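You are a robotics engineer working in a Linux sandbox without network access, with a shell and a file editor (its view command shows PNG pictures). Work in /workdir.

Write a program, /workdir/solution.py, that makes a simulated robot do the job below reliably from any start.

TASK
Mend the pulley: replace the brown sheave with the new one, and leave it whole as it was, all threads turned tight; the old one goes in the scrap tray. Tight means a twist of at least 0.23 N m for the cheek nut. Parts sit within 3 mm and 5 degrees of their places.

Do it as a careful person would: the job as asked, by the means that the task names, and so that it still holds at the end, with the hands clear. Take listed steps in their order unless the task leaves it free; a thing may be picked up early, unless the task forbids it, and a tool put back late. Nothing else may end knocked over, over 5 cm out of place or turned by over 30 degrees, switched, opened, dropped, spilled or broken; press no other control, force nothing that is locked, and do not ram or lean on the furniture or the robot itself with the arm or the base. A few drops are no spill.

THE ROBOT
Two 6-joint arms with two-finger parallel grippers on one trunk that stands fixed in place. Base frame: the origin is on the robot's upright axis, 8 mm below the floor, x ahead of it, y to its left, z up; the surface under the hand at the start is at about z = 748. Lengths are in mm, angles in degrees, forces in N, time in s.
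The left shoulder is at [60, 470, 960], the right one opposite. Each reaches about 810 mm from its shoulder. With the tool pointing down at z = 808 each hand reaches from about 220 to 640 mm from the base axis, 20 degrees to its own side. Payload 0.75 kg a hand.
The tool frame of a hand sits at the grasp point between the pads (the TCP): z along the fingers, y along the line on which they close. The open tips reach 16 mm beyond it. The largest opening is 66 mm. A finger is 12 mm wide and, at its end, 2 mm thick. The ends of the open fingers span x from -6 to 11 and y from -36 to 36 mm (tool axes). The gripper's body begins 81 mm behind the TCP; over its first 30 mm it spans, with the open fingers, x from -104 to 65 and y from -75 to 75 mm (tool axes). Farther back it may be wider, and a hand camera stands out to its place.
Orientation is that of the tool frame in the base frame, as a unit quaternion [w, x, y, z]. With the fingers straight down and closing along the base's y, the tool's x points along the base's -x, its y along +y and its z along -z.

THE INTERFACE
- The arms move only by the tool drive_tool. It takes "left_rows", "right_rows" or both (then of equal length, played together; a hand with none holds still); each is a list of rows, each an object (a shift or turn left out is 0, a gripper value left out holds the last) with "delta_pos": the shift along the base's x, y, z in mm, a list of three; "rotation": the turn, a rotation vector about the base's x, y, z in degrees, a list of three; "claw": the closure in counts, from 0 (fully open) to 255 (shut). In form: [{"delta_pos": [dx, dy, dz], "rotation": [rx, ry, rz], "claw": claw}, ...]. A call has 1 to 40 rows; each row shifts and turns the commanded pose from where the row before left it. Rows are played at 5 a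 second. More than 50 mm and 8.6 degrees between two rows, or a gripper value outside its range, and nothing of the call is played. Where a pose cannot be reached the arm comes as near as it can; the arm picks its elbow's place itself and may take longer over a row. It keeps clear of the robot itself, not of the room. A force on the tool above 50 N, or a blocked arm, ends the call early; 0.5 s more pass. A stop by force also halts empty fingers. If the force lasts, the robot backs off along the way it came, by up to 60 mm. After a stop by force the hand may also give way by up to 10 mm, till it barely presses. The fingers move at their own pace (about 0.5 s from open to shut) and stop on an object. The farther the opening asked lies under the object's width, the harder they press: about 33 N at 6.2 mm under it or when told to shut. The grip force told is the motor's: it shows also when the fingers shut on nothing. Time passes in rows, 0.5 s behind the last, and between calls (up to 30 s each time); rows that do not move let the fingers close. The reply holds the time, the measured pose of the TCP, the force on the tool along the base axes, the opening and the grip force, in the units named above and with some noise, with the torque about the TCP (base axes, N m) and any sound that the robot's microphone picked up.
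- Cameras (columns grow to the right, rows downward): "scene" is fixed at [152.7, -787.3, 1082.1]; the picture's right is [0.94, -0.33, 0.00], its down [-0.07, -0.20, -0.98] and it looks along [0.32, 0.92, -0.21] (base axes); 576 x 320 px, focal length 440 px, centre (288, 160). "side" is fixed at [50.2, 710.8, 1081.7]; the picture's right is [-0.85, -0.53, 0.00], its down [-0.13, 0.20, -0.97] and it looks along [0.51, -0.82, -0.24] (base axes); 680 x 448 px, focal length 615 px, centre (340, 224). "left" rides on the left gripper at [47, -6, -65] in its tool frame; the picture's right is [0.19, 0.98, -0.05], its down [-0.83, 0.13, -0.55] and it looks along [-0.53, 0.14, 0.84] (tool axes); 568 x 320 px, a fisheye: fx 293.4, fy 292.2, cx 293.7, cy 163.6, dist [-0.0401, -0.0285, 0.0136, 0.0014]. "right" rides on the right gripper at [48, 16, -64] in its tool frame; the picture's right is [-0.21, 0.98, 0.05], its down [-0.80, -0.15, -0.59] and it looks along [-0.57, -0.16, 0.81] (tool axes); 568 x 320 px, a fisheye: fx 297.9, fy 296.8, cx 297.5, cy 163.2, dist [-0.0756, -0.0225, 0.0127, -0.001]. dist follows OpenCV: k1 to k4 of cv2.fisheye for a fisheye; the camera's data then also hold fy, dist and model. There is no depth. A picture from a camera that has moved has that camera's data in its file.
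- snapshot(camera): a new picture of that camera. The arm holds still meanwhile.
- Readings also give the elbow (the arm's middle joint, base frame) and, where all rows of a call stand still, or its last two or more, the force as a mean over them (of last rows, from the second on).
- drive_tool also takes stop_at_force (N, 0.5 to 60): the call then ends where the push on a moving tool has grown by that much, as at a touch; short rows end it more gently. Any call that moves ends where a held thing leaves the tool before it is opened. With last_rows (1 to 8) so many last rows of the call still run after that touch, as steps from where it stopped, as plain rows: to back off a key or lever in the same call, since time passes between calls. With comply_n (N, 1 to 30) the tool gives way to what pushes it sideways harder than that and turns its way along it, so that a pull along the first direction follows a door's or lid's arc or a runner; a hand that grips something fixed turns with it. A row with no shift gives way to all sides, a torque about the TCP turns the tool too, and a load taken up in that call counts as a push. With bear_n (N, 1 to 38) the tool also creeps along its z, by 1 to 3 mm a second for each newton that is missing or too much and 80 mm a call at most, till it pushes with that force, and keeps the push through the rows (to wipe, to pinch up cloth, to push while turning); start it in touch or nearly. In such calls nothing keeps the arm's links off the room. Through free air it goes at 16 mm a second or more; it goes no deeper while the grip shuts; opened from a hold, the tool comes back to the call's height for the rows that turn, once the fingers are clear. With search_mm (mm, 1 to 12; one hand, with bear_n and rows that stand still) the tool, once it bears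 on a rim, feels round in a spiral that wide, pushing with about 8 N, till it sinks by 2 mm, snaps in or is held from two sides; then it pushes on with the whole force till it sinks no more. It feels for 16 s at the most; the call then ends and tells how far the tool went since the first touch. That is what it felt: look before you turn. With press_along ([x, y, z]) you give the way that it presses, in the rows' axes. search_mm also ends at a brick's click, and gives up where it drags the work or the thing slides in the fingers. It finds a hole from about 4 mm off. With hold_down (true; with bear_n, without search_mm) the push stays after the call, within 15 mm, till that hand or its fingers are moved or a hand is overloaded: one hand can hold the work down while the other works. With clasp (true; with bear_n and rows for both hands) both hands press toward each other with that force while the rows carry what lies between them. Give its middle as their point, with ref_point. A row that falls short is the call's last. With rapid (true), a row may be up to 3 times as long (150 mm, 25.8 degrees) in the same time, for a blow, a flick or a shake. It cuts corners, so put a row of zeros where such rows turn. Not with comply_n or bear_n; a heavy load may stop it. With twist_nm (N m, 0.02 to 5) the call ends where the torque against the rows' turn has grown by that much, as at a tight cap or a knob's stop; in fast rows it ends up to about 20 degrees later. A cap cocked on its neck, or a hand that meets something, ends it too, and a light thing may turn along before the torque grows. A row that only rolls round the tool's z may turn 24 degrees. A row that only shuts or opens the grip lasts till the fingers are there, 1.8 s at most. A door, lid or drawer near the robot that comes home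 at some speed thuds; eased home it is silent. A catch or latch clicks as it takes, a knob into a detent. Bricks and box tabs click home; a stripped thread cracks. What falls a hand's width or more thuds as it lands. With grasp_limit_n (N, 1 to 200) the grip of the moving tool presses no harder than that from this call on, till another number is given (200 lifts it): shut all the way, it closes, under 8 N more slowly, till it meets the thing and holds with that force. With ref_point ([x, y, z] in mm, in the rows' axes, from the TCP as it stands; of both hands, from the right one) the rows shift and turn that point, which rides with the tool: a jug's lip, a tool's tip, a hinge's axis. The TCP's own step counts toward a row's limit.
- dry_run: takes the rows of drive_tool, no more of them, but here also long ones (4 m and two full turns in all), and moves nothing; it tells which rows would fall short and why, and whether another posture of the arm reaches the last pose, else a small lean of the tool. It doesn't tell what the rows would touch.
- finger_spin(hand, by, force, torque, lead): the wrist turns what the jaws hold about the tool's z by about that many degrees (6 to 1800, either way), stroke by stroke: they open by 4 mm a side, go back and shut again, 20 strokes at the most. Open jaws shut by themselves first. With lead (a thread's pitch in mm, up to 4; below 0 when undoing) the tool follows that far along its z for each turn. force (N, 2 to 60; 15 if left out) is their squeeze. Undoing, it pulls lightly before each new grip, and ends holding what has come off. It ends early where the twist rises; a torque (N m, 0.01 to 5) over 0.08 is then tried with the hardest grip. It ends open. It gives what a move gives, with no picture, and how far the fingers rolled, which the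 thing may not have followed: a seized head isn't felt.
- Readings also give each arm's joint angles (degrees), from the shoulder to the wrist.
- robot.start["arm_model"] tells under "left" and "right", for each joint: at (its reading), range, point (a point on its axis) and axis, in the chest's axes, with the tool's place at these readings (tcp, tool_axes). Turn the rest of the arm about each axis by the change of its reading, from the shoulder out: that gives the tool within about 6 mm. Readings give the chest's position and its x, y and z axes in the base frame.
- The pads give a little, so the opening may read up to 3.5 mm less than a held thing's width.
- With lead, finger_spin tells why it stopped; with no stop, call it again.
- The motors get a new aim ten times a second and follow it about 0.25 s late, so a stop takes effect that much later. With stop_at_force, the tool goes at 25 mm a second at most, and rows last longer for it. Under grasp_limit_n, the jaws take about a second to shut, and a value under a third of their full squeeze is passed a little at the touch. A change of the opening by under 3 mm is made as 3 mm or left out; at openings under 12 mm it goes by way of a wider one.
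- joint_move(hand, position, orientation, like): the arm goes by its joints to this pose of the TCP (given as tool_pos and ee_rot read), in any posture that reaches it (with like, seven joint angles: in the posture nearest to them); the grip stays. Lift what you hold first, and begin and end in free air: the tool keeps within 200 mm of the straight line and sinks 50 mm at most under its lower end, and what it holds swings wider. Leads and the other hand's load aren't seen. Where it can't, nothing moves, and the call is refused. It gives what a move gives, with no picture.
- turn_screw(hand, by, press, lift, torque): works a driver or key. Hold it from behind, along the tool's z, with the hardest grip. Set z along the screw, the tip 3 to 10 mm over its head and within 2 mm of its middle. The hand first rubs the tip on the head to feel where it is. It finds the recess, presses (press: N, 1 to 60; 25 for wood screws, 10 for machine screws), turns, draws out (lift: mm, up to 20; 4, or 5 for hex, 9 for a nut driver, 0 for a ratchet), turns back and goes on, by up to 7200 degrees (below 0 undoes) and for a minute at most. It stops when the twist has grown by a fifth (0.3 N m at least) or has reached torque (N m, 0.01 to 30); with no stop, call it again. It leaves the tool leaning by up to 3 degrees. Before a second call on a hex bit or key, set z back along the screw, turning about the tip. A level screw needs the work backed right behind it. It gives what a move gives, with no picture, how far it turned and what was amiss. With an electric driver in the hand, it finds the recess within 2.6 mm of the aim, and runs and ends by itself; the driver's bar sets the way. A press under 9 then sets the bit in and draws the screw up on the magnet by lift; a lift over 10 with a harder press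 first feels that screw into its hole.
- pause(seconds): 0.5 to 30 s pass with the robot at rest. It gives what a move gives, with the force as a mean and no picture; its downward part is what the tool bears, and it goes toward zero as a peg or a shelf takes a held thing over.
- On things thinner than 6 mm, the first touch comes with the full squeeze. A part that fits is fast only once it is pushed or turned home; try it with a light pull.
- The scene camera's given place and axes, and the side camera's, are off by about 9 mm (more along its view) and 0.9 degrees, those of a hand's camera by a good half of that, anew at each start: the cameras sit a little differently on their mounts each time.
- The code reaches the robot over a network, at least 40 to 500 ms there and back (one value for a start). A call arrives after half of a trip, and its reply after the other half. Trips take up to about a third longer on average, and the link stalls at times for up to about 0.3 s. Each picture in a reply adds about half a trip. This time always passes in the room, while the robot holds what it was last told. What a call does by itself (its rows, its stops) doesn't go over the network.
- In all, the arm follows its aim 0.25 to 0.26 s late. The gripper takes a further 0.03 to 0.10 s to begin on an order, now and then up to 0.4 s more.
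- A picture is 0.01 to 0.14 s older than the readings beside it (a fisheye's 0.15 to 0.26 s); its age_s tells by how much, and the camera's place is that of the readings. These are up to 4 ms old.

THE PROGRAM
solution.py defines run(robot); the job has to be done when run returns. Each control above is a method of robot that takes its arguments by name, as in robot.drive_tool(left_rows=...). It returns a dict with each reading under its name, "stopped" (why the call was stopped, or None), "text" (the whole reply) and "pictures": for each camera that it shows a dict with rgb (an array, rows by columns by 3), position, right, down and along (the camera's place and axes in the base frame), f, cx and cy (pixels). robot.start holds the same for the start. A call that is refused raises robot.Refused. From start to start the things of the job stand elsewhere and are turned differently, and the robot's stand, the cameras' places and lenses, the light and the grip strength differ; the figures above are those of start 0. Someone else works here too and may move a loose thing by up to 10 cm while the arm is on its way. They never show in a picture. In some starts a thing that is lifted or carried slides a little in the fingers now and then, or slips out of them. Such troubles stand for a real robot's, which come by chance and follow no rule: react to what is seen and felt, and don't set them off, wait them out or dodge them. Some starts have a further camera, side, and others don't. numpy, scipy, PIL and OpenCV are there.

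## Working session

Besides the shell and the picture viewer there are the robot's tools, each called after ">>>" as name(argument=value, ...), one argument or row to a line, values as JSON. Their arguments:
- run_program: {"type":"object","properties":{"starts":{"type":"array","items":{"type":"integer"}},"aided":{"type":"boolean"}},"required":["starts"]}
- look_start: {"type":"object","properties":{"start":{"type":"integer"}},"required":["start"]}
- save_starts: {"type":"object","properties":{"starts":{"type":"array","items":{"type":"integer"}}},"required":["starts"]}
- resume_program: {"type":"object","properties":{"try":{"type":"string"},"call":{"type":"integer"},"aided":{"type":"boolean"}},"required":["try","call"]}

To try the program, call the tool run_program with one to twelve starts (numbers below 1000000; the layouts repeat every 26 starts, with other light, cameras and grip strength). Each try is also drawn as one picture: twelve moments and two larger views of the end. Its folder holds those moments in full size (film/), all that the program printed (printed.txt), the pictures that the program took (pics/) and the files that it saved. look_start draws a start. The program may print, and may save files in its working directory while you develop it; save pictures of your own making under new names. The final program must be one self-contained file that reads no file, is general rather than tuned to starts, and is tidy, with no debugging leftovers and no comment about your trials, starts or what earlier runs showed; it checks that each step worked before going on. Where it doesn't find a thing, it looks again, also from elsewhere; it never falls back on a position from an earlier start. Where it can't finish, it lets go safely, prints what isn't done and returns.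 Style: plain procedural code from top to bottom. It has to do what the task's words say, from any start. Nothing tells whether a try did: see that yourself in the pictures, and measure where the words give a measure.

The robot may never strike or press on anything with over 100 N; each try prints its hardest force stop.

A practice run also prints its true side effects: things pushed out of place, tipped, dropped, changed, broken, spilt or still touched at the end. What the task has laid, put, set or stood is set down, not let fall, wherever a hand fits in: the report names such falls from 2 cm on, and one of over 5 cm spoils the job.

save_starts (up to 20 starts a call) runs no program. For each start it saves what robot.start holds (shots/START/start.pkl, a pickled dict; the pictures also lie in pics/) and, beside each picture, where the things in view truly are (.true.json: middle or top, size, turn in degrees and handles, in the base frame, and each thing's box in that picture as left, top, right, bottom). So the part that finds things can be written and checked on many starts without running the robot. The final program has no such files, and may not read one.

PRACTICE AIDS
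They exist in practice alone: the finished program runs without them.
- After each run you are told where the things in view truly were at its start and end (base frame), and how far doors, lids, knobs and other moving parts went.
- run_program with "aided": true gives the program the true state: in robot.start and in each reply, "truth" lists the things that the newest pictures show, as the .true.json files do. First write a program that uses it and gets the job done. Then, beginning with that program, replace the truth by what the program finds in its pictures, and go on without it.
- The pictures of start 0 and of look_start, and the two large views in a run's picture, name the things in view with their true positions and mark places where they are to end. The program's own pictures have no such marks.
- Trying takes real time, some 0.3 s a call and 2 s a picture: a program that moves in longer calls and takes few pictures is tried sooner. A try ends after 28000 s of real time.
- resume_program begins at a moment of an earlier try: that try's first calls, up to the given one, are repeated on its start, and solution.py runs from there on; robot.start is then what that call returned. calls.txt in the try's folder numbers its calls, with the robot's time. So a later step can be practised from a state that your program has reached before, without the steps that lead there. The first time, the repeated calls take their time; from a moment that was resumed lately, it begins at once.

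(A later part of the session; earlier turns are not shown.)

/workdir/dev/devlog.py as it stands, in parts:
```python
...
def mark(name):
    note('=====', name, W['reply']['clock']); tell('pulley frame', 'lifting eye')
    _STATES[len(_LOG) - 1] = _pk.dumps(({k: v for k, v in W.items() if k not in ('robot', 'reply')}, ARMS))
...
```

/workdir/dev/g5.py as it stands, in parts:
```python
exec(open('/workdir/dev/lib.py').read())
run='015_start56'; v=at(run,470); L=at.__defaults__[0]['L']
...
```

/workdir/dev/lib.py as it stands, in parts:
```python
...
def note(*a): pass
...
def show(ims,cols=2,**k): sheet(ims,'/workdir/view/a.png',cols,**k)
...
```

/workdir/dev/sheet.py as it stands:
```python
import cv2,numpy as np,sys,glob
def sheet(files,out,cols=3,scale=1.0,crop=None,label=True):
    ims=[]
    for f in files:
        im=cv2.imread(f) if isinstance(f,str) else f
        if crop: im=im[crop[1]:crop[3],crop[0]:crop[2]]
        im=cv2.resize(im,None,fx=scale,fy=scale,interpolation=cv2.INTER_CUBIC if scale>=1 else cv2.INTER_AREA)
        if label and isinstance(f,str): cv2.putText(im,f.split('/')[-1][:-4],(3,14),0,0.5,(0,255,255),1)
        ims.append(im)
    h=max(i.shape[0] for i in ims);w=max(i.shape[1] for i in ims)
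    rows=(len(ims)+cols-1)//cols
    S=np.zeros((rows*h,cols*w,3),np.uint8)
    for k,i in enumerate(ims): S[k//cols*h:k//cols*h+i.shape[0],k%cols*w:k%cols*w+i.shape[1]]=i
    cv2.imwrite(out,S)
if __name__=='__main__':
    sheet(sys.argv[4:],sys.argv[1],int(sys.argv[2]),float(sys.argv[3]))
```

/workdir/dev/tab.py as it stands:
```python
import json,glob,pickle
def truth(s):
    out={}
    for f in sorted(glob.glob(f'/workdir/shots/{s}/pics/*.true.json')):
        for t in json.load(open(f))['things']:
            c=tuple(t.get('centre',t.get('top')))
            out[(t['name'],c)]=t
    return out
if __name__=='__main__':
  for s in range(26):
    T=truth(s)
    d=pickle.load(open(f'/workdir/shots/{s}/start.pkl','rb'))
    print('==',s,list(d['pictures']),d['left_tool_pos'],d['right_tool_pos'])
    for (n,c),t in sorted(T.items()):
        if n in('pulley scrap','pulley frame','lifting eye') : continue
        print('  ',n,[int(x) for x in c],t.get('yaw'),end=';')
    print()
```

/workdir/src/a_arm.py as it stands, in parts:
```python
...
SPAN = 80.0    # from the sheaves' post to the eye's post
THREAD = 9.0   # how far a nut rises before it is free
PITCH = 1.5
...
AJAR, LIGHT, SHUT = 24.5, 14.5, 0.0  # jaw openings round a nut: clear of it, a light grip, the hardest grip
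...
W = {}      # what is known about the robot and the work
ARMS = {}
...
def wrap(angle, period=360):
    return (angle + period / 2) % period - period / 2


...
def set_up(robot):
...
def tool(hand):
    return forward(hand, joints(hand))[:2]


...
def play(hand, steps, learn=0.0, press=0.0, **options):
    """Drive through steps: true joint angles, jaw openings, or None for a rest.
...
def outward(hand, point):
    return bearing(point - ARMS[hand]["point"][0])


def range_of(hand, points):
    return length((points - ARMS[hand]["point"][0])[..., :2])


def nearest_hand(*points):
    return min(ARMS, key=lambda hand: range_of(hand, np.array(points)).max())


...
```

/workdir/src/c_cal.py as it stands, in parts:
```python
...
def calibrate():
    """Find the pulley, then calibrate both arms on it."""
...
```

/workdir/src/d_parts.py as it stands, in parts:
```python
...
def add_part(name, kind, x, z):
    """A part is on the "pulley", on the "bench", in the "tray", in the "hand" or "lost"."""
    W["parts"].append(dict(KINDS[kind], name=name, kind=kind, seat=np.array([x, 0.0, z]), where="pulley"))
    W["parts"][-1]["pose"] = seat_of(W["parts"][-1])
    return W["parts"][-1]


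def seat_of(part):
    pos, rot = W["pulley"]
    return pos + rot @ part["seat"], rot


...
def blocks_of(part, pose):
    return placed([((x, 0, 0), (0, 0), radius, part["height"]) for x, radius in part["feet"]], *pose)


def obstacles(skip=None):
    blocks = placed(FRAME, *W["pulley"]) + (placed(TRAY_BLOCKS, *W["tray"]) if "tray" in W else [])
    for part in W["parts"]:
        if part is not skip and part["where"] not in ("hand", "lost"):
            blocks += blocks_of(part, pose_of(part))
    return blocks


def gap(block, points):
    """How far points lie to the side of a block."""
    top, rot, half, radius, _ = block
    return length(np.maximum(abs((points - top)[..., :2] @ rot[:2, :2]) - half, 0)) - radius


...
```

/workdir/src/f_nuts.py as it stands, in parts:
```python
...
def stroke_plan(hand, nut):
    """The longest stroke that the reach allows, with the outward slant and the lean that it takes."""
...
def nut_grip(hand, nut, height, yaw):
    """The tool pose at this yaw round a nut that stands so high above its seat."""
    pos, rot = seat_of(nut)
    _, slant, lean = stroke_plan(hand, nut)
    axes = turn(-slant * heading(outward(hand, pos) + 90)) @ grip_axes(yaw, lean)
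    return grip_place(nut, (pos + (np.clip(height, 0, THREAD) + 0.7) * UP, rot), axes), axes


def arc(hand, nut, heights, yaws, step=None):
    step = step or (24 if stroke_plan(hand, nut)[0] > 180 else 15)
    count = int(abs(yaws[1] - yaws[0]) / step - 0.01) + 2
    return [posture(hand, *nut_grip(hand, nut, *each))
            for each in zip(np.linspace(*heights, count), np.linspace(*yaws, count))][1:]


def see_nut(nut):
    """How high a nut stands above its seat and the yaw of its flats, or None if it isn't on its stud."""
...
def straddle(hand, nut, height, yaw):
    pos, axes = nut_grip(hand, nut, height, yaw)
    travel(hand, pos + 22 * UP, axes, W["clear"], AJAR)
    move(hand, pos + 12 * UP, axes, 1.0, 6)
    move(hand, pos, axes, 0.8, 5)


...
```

```bash
cd /workdir && grep -n 'new sheave' runs/016_*/out.txt | grep ' 0\.[0-4][0-9]* [01]\.[0-9]* \[\|hunt' | cut -c1-170; grep 'take divider' runs/016_*/out.txt | grep ' 6[0-9]\.[0-9] lean' | cut -c1-160;  grep '!!' runs/016_*/out.txt | grep -v start53 | cut -c1-220 | head -20; cat > /tmp/t2.py <<'E'
exec(open('/workdir/dev/lib.py').read())
ims=[]
for r in sys.argv[1:]:
    S=pickle.load(open(f'/workdir/runs/{r}/states.pkl','rb'))
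    if not S: continue
    w,a=pickle.loads(S[min(S)]);W.update(w);ARMS.update(a)
    P=W['places'];im=cv2.cvtColor(np.uint8(255-np.clip(W['clutter']*1500,0,200)),cv2.COLOR_GRAY2BGR)
    px=lambda p:tuple(((p-P[0,0])[:2]/2).round().astype(int))
    for b in obstacles(): im[abs(gap(b,P))<1.1]=(255,0,0)
    for p in W['parts']:
        if 'spot' in p:
            for b in blocks_of(p,p['spot']): im[abs(gap(b,P))<1.1]=(0,0,255)
    for h in ARMS: im[abs(range_of(h,P)-560)<1]=(0,160,0)
    im=np.ascontiguousarray(im.transpose(1,0,2)[::-1,::-1][40:330]);cv2.putText(im,r,(3,14),0,.5,(0,0,255),1);ims.append(im)
show(ims,4)
E
python3 /tmp/t2.py $(cd runs; ls -d 016_*)
```

```text
runs/016_start56/out.txt:137:[310] part new sheave left 10 0.22 1.0 [-1.9 -0.7 1. ] [-0.27 -0.06] 0.22 -0.87
runs/016_start56/out.txt:139:[314] part new sheave left 25 0.32 1.0 [2.5 1.5 2.1] [-0.11 -0.02] 0.32 -2.05
runs/016_start56/out.txt:140:[316] part new sheave left 25 0.27 1.0 [-2.5 -1.8 0.8] [ 0. -0.01] 0.27 -0.74
runs/016_start56/out.txt:141:[318] part new sheave left 25 0.32 1.0 [-13.8 -9. -0.6] [0.05 0.1 ] 0.32 0.72
runs/016_start56/out.txt:143:[321] seated new sheave 0.21 0.71 [-1.2 1. -7.7]
runs/016_start56/out.txt:145:[323] seated new sheave 0.25 0.7 [0.6 0.2 3.5]
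runs/016_start56/out.txt:147:[325] seated new sheave 0.26 0.76 [-0.9 -0.5 4.1]
runs/016_start56/out.txt:148:[328] hunt new sheave 0.81 [355.23 129.56 762.89]
runs/016_start59/out.txt:131:[295] part new sheave left 10 0.24 1.0 [0.9 2.6 1.2] [0.29 0. ] 0.24 -1.13
runs/016_start59/out.txt:133:[297] part new sheave left 25 0.23 1.0 [-0.1 5.8 3.2] [-0.07 -0.07] 0.23 -3.07
runs/016_start59/out.txt:134:[299] part new sheave left 25 0.23 1.0 [-3.9 -2.5 2.8] [-0.25 0.01] 0.23 -2.67
runs/016_start59/out.txt:135:[301] part new sheave left 25 0.27 1.0 [-0.6 3.3 0.6] [0.13 0.04] 0.27 -0.44
runs/016_start59/out.txt:137:[304] seated new sheave 0.17 0.8 [-0.5 0.4 -9.4]
runs/016_start59/out.txt:139:[306] seated new sheave 0.25 0.79 [-0.1 -0.8 -9.7]
runs/016_start59/out.txt:141:[308] seated new sheave 0.26 0.72 [ 0.7 1.1 -6.7]
runs/016_start59/out.txt:142:[311] hunt new sheave 0.68 [444.26 160.35 765.43]
runs/016_start67/out.txt:[268] take divider left [ 1.9 -2.1 4.2] 65.9 lean 6.0 roll 2.9
runs/016_start60/out.txt:[243] !! drive_tool {'stopped': 'stopped in row 11 (left hand): the held thing left the tool; the commanded pose is now the measured one'}
runs/016_start61/out.txt:[211] !! drive_tool {'left hand out of reach, approached as far as the arm can': 'row 14 (row 14: joint 2 at its end (1 is at the shoulder); short by 11.0 mm and 1.0 degr
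runs/016_start61/out.txt:[216] !! drive_tool {'left hand out of reach, approached as far as the arm can': 'row 3 (row 3: joint 2 at its end (1 is at the shoulder); short by 6.0 mm and 0.0 degrees
runs/016_start61/out.txt:[218] !! drive_tool {'left hand out of reach, approached as far as the arm can': 'row 1 (row 1: joint 2 at its end (1 is at the shoulder); short by 7.0 mm and 0.0 degrees
runs/016_start61/out.txt:[481] !! drive_tool {'stopped': 'stopped in row 3 (left hand): the force on the tool passed its limit at 50 N (the readings are from after the stop); the commanded pose i
```

View /workdir/view/a.png

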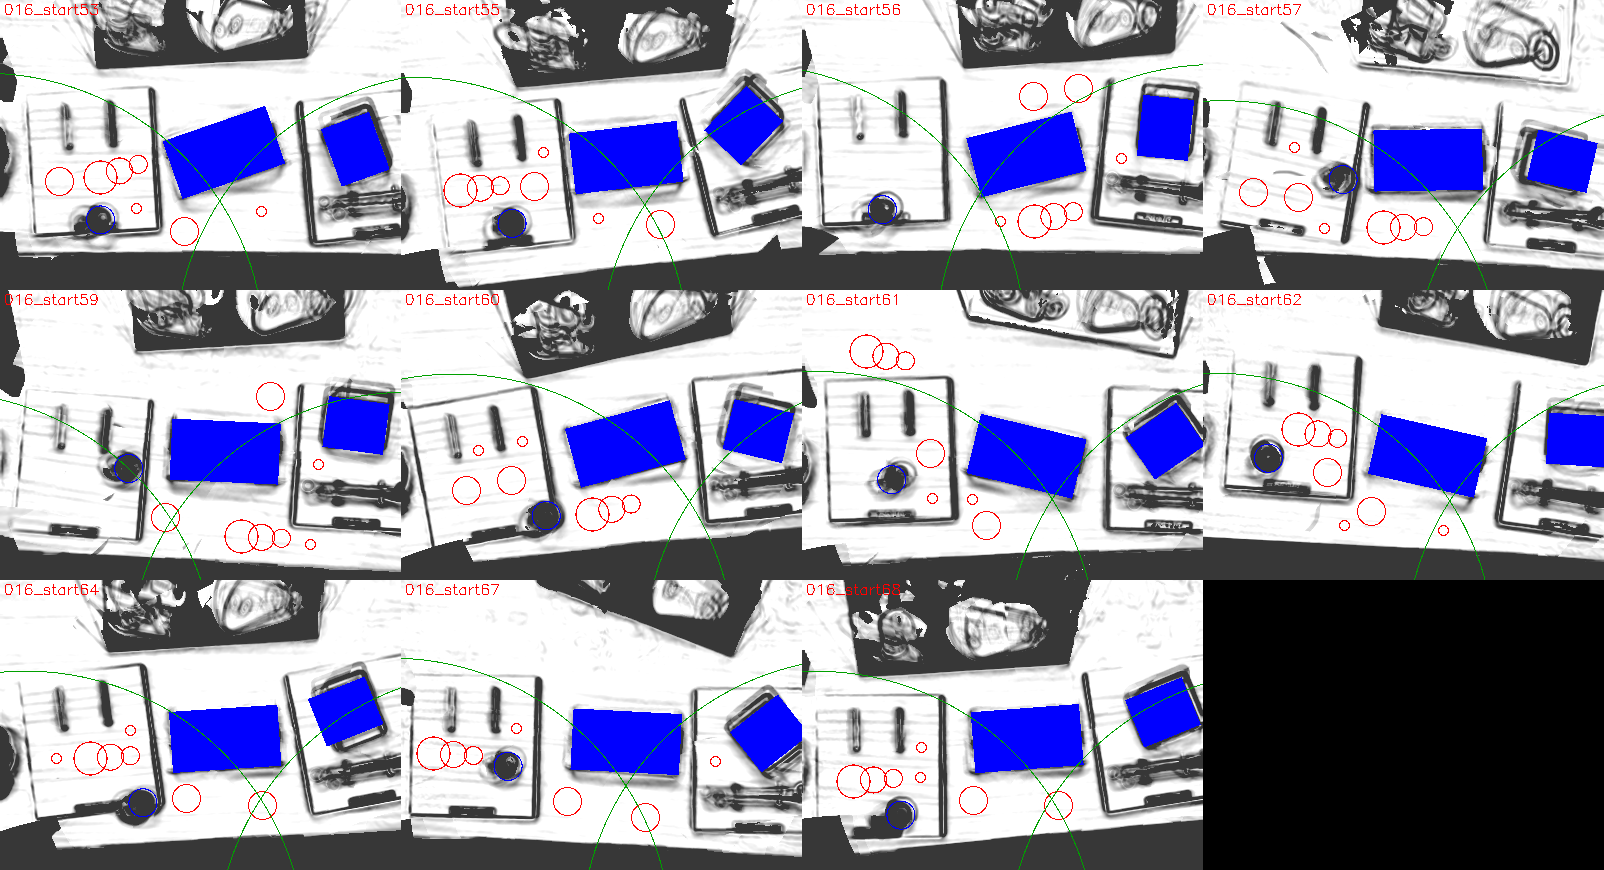

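```bash
cd /workdir && cat dev/build.py; head -30 dev/t5.py; cat dev/ed.py
```

```text
import sys,glob,re
src='\n\n'.join(open(f).read() for f in sorted(glob.glob('/workdir/src/*.py')))
mode=sys.argv[1]
if mode=='final':
    src=''.join(l for l in src.splitlines(True) if not l.rstrip().endswith('#dev'))
elif mode=='dev':
    src+=open('/workdir/dev/devlog.py').read()+'\n_run=run\ndef run(robot): _main(robot,_run)\n'
else:
    src+=open('/workdir/dev/devlog.py').read()+'\n'+open(mode).read()+'\ndef run(robot): _main(robot,body)\n'
open('/workdir/solution.py','w').write(src)
compile(src,'solution.py','exec')
def body(robot):
    set_up(robot)
    assert calibrate()
    W["parts"] = []
    nuts = [add_part("nut by the eye", "nut", SPAN, 8), add_part("nut over the sheaves", "nut", 0, 8)]
    W["cheek"] = add_part("upper cheek", "cheek", 0, 0)
    W.pop("views")
    mark('cal')
    hand = nearest_hand(eye_pose(0)[0] + eye_pose(0)[1] @ EYE["grip"])
    a = eye_angle(hand)
    swing_eye(hand, a, 22 if int(W["pulley"][0][0]) % 2 else -22)
    straighten_eye()
    for nut, claw in zip(nuts, (0.0, 14.5)):
        mark('nut')
        hand = nearest_hand(seat_of(nut)[0])
        height, yaw = see_nut(hand, nut)
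        out = outward(hand, seat_of(nut)[0])
        yaw = out + 30 + wrap(yaw - out - 30, 60)
        straddle(hand, nut, 0, yaw)
        play(hand, [0.0, None])
        def step(y, tag):
            play(hand, [posture(hand, *nut_grip(hand, nut, 0, y)), None])
            note(tag, y - yaw, wrap(bearing(-tool(hand)[1][:, 0]) - yaw), joint_torques(hand)[5], ARMS[hand]["torque"][2], ARMS[hand]["opening"], W["reply"][hand + "_grasp_force"], (tool(hand)[0] - nut_grip(hand, nut, 0, y)[0]).round(1))
        for d in (1, 2, 3, 4, 6, 8, 10, 14, 20, 26, 32, 40): step(yaw + d, 'lo')
        play(hand, [26.0])
        height, y2 = see_nut(hand, nut)
        y2 = yaw + 40 + wrap(y2 - yaw - 40, 60)
        note('nut followed', y2 - yaw)
        straddle(hand, nut, 0, y2)
        play(hand, [claw, None])
def sub(f,a,b):
    f='/workdir/src/'+f; s=open(f).read(); assert s.count(a)==1,(f,a,s.count(a)); open(f,'w').write(s.replace(a,b))
def between(f,a,b,new):
    f='/workdir/src/'+f; s=open(f).read(); i=s.index(a); j=s.index(b,i) if b else len(s); open(f,'w').write(s[:i]+new+s[j:])
```

>>> save_starts(
  starts=[97,99,100,101,103,104,105,106,107,108,109,110,111,112,113,114,115,116,117,118],
)

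```text
shots/97: start.pkl, pics/000_scene.true.json, pics/000_right.true.json, pics/000_left.true.json, pics/000_side.true.json
shots/99: start.pkl, pics/000_scene.true.json, pics/000_right.true.json, pics/000_left.true.json, pics/000_side.true.json
shots/100: start.pkl, pics/000_scene.true.json, pics/000_right.true.json, pics/000_left.true.json, pics/000_side.true.json
shots/101: start.pkl, pics/000_scene.true.json, pics/000_right.true.json, pics/000_left.true.json, pics/000_side.true.json
shots/103: start.pkl, pics/000_scene.true.json, pics/000_right.true.json, pics/000_left.true.json, pics/000_side.true.json
shots/104: start.pkl, pics/000_scene.true.json, pics/000_right.true.json, pics/000_left.true.json, pics/000_side.true.json
shots/105: start.pkl, pics/000_scene.true.json, pics/000_right.true.json, pics/000_left.true.json, pics/000_side.true.json
shots/106: start.pkl, pics/000_scene.true.json, pics/000_right.true.json, pics/000_left.true.json, pics/000_side.true.json
shots/107: start.pkl, pics/000_scene.true.json, pics/000_right.true.json, pics/000_left.true.json, pics/000_side.true.json
shots/108: start.pkl, pics/000_scene.true.json, pics/000_right.true.json, pics/000_left.true.json, pics/000_side.true.json
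shots/109: start.pkl, pics/000_scene.true.json, pics/000_right.true.json, pics/000_left.true.json, pics/000_side.true.json
shots/110: start.pkl, pics/000_scene.true.json, pics/000_right.true.json, pics/000_left.true.json, pics/000_side.true.json
shots/111: start.pkl, pics/000_scene.true.json, pics/000_right.true.json, pics/000_left.true.json, pics/000_side.true.json
shots/112: start.pkl, pics/000_scene.true.json, pics/000_right.true.json, pics/000_left.true.json, pics/000_side.true.json
shots/113: start.pkl, pics/000_scene.true.json, pics/000_right.true.json, pics/000_left.true.json, pics/000_side.true.json
shots/114: start.pkl, pics/000_scene.true.json, pics/000_right.true.json, pics/000_left.true.json, pics/000_side.true.json
shots/115: start.pkl, pics/000_scene.true.json, pics/000_right.true.json, pics/000_left.true.json, pics/000_side.true.json
shots/116: start.pkl, pics/000_scene.true.json, pics/000_right.true.json, pics/000_left.true.json, pics/000_side.true.json
shots/117: start.pkl, pics/000_scene.true.json, pics/000_right.true.json, pics/000_left.true.json, pics/000_side.true.json
shots/118: start.pkl, pics/000_scene.true.json, pics/000_right.true.json, pics/000_left.true.json, pics/000_side.true.json
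```

```bash
cd /workdir && cat > dev/t6.py <<'E'
def body(robot):
    set_up(robot)
    assert calibrate()
    W["parts"] = []
    nuts = [add_part("nut by the eye", "nut", SPAN, 8), add_part("nut over the sheaves", "nut", 0, 8)]
    W["cheek"] = add_part("upper cheek", "cheek", 0, 0)
    W.pop("views")
    mark('cal')
    for nut in nuts:
        mark('nut')
        hand = nearest_hand(seat_of(nut)[0])
        height, yaw = see_nut(nut)
        sweep = stroke_plan(hand, nut)[0]
        first, last = outward(hand, seat_of(nut)[0]) + np.array([-sweep, sweep]) / 2
        yaw = last - 60 + wrap(yaw - last, 60)
        straddle(hand, nut, height, yaw)
        play(hand, [SHUT, None] + arc(hand, nut, (height, height), (yaw, last), 6) + [None])
        plan = [(2, False)] * 4 + [(2, True)] * 4 + [(0, False)] * 3 + [(0, True)] * 3
        while plan:
            higher = height + PITCH * sweep / 360
            press, rapid = (0, True) if higher < THREAD - 0.7 else plan.pop(0) if higher > THREAD else plan[0]
            play(hand, [AJAR] + arc(hand, nut, (height, height), (last, first)) + [None], learn=0.4, rapid=True)
            _back = tool(hand)[0] - nut_grip(hand, nut, height, first)[0]
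            play(hand, [LIGHT] + arc(hand, nut, (height, higher), (first, last)), press=press, rapid=rapid)
            note('  free' if higher > THREAD else '  stroke', sweep, press, rapid, higher, ARMS[hand]["opening"], _back.round(1), (tool(hand)[0] - nut_grip(hand, nut, higher, last)[0]).round(1))
            height = higher
            if ARMS[hand]["opening"] < 15.5: break
        play(hand, [AJAR])
        see_nut(nut)
E
python3 dev/build.py dev/t6.py
```

```text
(no output)
```

>>> save_starts(
  starts=[119,120,121,122,123,124,125,126,127,128,129,130,131,132,133,134,135,136,137,138],
)

```text
shots/119: start.pkl, pics/000_scene.true.json, pics/000_right.true.json, pics/000_left.true.json, pics/000_side.true.json
shots/120: start.pkl, pics/000_scene.true.json, pics/000_right.true.json, pics/000_left.true.json, pics/000_side.true.json
shots/121: start.pkl, pics/000_scene.true.json, pics/000_right.true.json, pics/000_left.true.json, pics/000_side.true.json
shots/122: start.pkl, pics/000_scene.true.json, pics/000_right.true.json, pics/000_left.true.json, pics/000_side.true.json
shots/123: start.pkl, pics/000_scene.true.json, pics/000_right.true.json, pics/000_left.true.json, pics/000_side.true.json
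shots/124: start.pkl, pics/000_scene.true.json, pics/000_right.true.json, pics/000_left.true.json, pics/000_side.true.json
shots/125: start.pkl, pics/000_scene.true.json, pics/000_right.true.json, pics/000_left.true.json, pics/000_side.true.json
shots/126: start.pkl, pics/000_scene.true.json, pics/000_right.true.json, pics/000_left.true.json, pics/000_side.true.json
shots/127: start.pkl, pics/000_scene.true.json, pics/000_right.true.json, pics/000_left.true.json, pics/000_side.true.json
shots/128: start.pkl, pics/000_scene.true.json, pics/000_right.true.json, pics/000_left.true.json, pics/000_side.true.json
shots/129: start.pkl, pics/000_scene.true.json, pics/000_right.true.json, pics/000_left.true.json, pics/000_side.true.json
shots/130: start.pkl, pics/000_scene.true.json, pics/000_right.true.json, pics/000_left.true.json, pics/000_side.true.json
shots/131: start.pkl, pics/000_scene.true.json, pics/000_right.true.json, pics/000_left.true.json, pics/000_side.true.json
shots/132: start.pkl, pics/000_scene.true.json, pics/000_right.true.json, pics/000_left.true.json, pics/000_side.true.json
shots/133: start.pkl, pics/000_scene.true.json, pics/000_right.true.json, pics/000_left.true.json, pics/000_side.true.json
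shots/134: start.pkl, pics/000_scene.true.json, pics/000_right.true.json, pics/000_left.true.json, pics/000_side.true.json
shots/135: start.pkl, pics/000_scene.true.json, pics/000_right.true.json, pics/000_left.true.json, pics/000_side.true.json
shots/136: start.pkl, pics/000_scene.true.json, pics/000_right.true.json, pics/000_left.true.json, pics/000_side.true.json
shots/137: start.pkl, pics/000_scene.true.json, pics/000_right.true.json, pics/000_left.true.json, pics/000_side.true.json
shots/138: start.pkl, pics/000_scene.true.json, pics/000_right.true.json, pics/000_left.true.json, pics/000_side.true.json
```

>>> save_starts(
  starts=[139,140,141,142,143,144,145,146,147,148,149,150,151,152,153,154,155,156,157,70],
)

```text
shots/139: start.pkl, pics/000_scene.true.json, pics/000_right.true.json, pics/000_left.true.json, pics/000_side.true.json
shots/140: start.pkl, pics/000_scene.true.json, pics/000_right.true.json, pics/000_left.true.json, pics/000_side.true.json
shots/141: start.pkl, pics/000_scene.true.json, pics/000_right.true.json, pics/000_left.true.json, pics/000_side.true.json
shots/142: start.pkl, pics/000_scene.true.json, pics/000_right.true.json, pics/000_left.true.json, pics/000_side.true.json
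shots/143: start.pkl, pics/000_scene.true.json, pics/000_right.true.json, pics/000_left.true.json, pics/000_side.true.json
shots/144: start.pkl, pics/000_scene.true.json, pics/000_right.true.json, pics/000_left.true.json, pics/000_side.true.json
shots/145: start.pkl, pics/000_scene.true.json, pics/000_right.true.json, pics/000_left.true.json, pics/000_side.true.json
shots/146: start.pkl, pics/000_scene.true.json, pics/000_right.true.json, pics/000_left.true.json, pics/000_side.true.json
shots/147: start.pkl, pics/000_scene.true.json, pics/000_right.true.json, pics/000_left.true.json, pics/000_side.true.json
shots/148: start.pkl, pics/000_scene.true.json, pics/000_right.true.json, pics/000_left.true.json, pics/000_side.true.json
shots/149: start.pkl, pics/000_scene.true.json, pics/000_right.true.json, pics/000_left.true.json, pics/000_side.true.json
shots/150: start.pkl, pics/000_scene.true.json, pics/000_right.true.json, pics/000_left.true.json, pics/000_side.true.json
shots/151: start.pkl, pics/000_scene.true.json, pics/000_right.true.json, pics/000_left.true.json, pics/000_side.true.json
shots/152: start.pkl, pics/000_scene.true.json, pics/000_right.true.json, pics/000_left.true.json, pics/000_side.true.json
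shots/153: start.pkl, pics/000_scene.true.json, pics/000_right.true.json, pics/000_left.true.json, pics/000_side.true.json
shots/154: start.pkl, pics/000_scene.true.json, pics/000_right.true.json, pics/000_left.true.json, pics/000_side.true.json
shots/155: start.pkl, pics/000_scene.true.json, pics/000_right.true.json, pics/000_left.true.json, pics/000_side.true.json
shots/156: start.pkl, pics/000_scene.true.json, pics/000_right.true.json, pics/000_left.true.json, pics/000_side.true.json
shots/157: start.pkl, pics/000_scene.true.json, pics/000_right.true.json, pics/000_left.true.json, pics/000_side.true.json
shots/70: start.pkl, pics/000_scene.true.json, pics/000_right.true.json, pics/000_left.true.json, pics/000_side.true.json
```

```bash
cd /workdir; python3 - <<'E'
import glob,cv2,numpy as np
R=[]
for d in glob.glob('shots/*'):
    s=int(d.split('/')[1]); row=[s]
    for h in ('left','right'):
        im=cv2.imread(f'{d}/pics/000_{h}.png')[:200,130:440].astype(np.float32)
        g=im[...,1]
        noise=np.median(abs(g-cv2.GaussianBlur(g,(0,0),1)))
        gr=np.hypot(*np.gradient(cv2.GaussianBlur(g,(0,0),.6)));g2=np.hypot(*np.gradient(cv2.GaussianBlur(g,(0,0),2.5)))
        row+=[np.percentile(g,85),noise,np.percentile(gr,99)/np.percentile(g2,99)]
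    R.append(row)
R=np.array(R);np.set_printoptions(suppress=True,precision=2,linewidth=150)
for name,key in (('bright',-R[:,[1,4]].max(1)),('dark',R[:,[1,4]].min(1)),('noisy',-R[:,[2,5]].max(1)),('blur',R[:,[3,6]].min(1))):
    print(name);print(R[np.argsort(key)[:7]])
E
```

```text
bright
[[  5.   212.     0.77   2.2  255.     0.73   2.56]
 [ 70.   255.     0.94   1.97 212.     0.74   2.17]
 [101.   255.     0.58   2.06 215.     1.56   2.31]
 [ 24.   183.     1.48   2.03 251.     0.84   1.95]
 [121.   233.     1.21   1.93 165.     1.52   2.03]
 [112.   181.     1.25   2.17 229.     0.74   2.2 ]
 [123.   225.     0.63   2.3  150.     0.63   2.17]]
dark
[[146.    99.     0.47   1.9  130.     0.88   2.66]
 [127.   130.     0.67   2.01 100.     0.57   2.13]
 [143.   148.     1.06   2.22 105.     0.75   2.28]
 [137.   158.     0.76   2.22 106.     1.02   2.1 ]
 [  7.   123.     0.74   1.93 106.     0.87   2.24]
 [138.   107.     0.71   2.47 123.     0.67   2.72]
 [  0.   109.     0.85   2.26 125.     0.61   2.75]]
noisy
[[ 14.   208.     0.85   1.97 188.     1.69   2.5 ]
 [ 23.   154.     0.7    2.08 172.     1.61   2.36]
 [  3.   201.     0.82   1.94 168.     1.59   2.16]
 [134.   195.     0.77   2.28 198.     1.56   2.57]
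 [101.   255.     0.58   2.06 215.     1.56   2.31]
 [113.   216.     1.56   1.92 184.     0.83   2.35]
 [110.   224.     0.63   2.03 218.     1.53   2.63]]
blur
[[108.   165.     0.75   1.68 169.     0.85   2.49]
 [104.   204.     0.59   1.73 219.     1.4    2.06]
 [142.   175.     0.65   1.79 155.     1.36   2.18]
 [ 15.   145.     1.16   1.81 155.     1.13   2.69]
 [  9.   198.     0.8    1.84 147.     1.14   2.34]
 [149.   133.     0.55   1.88 125.     1.32   1.86]
 [107.   161.     1.32   2.22 209.     0.94   1.86]]
```

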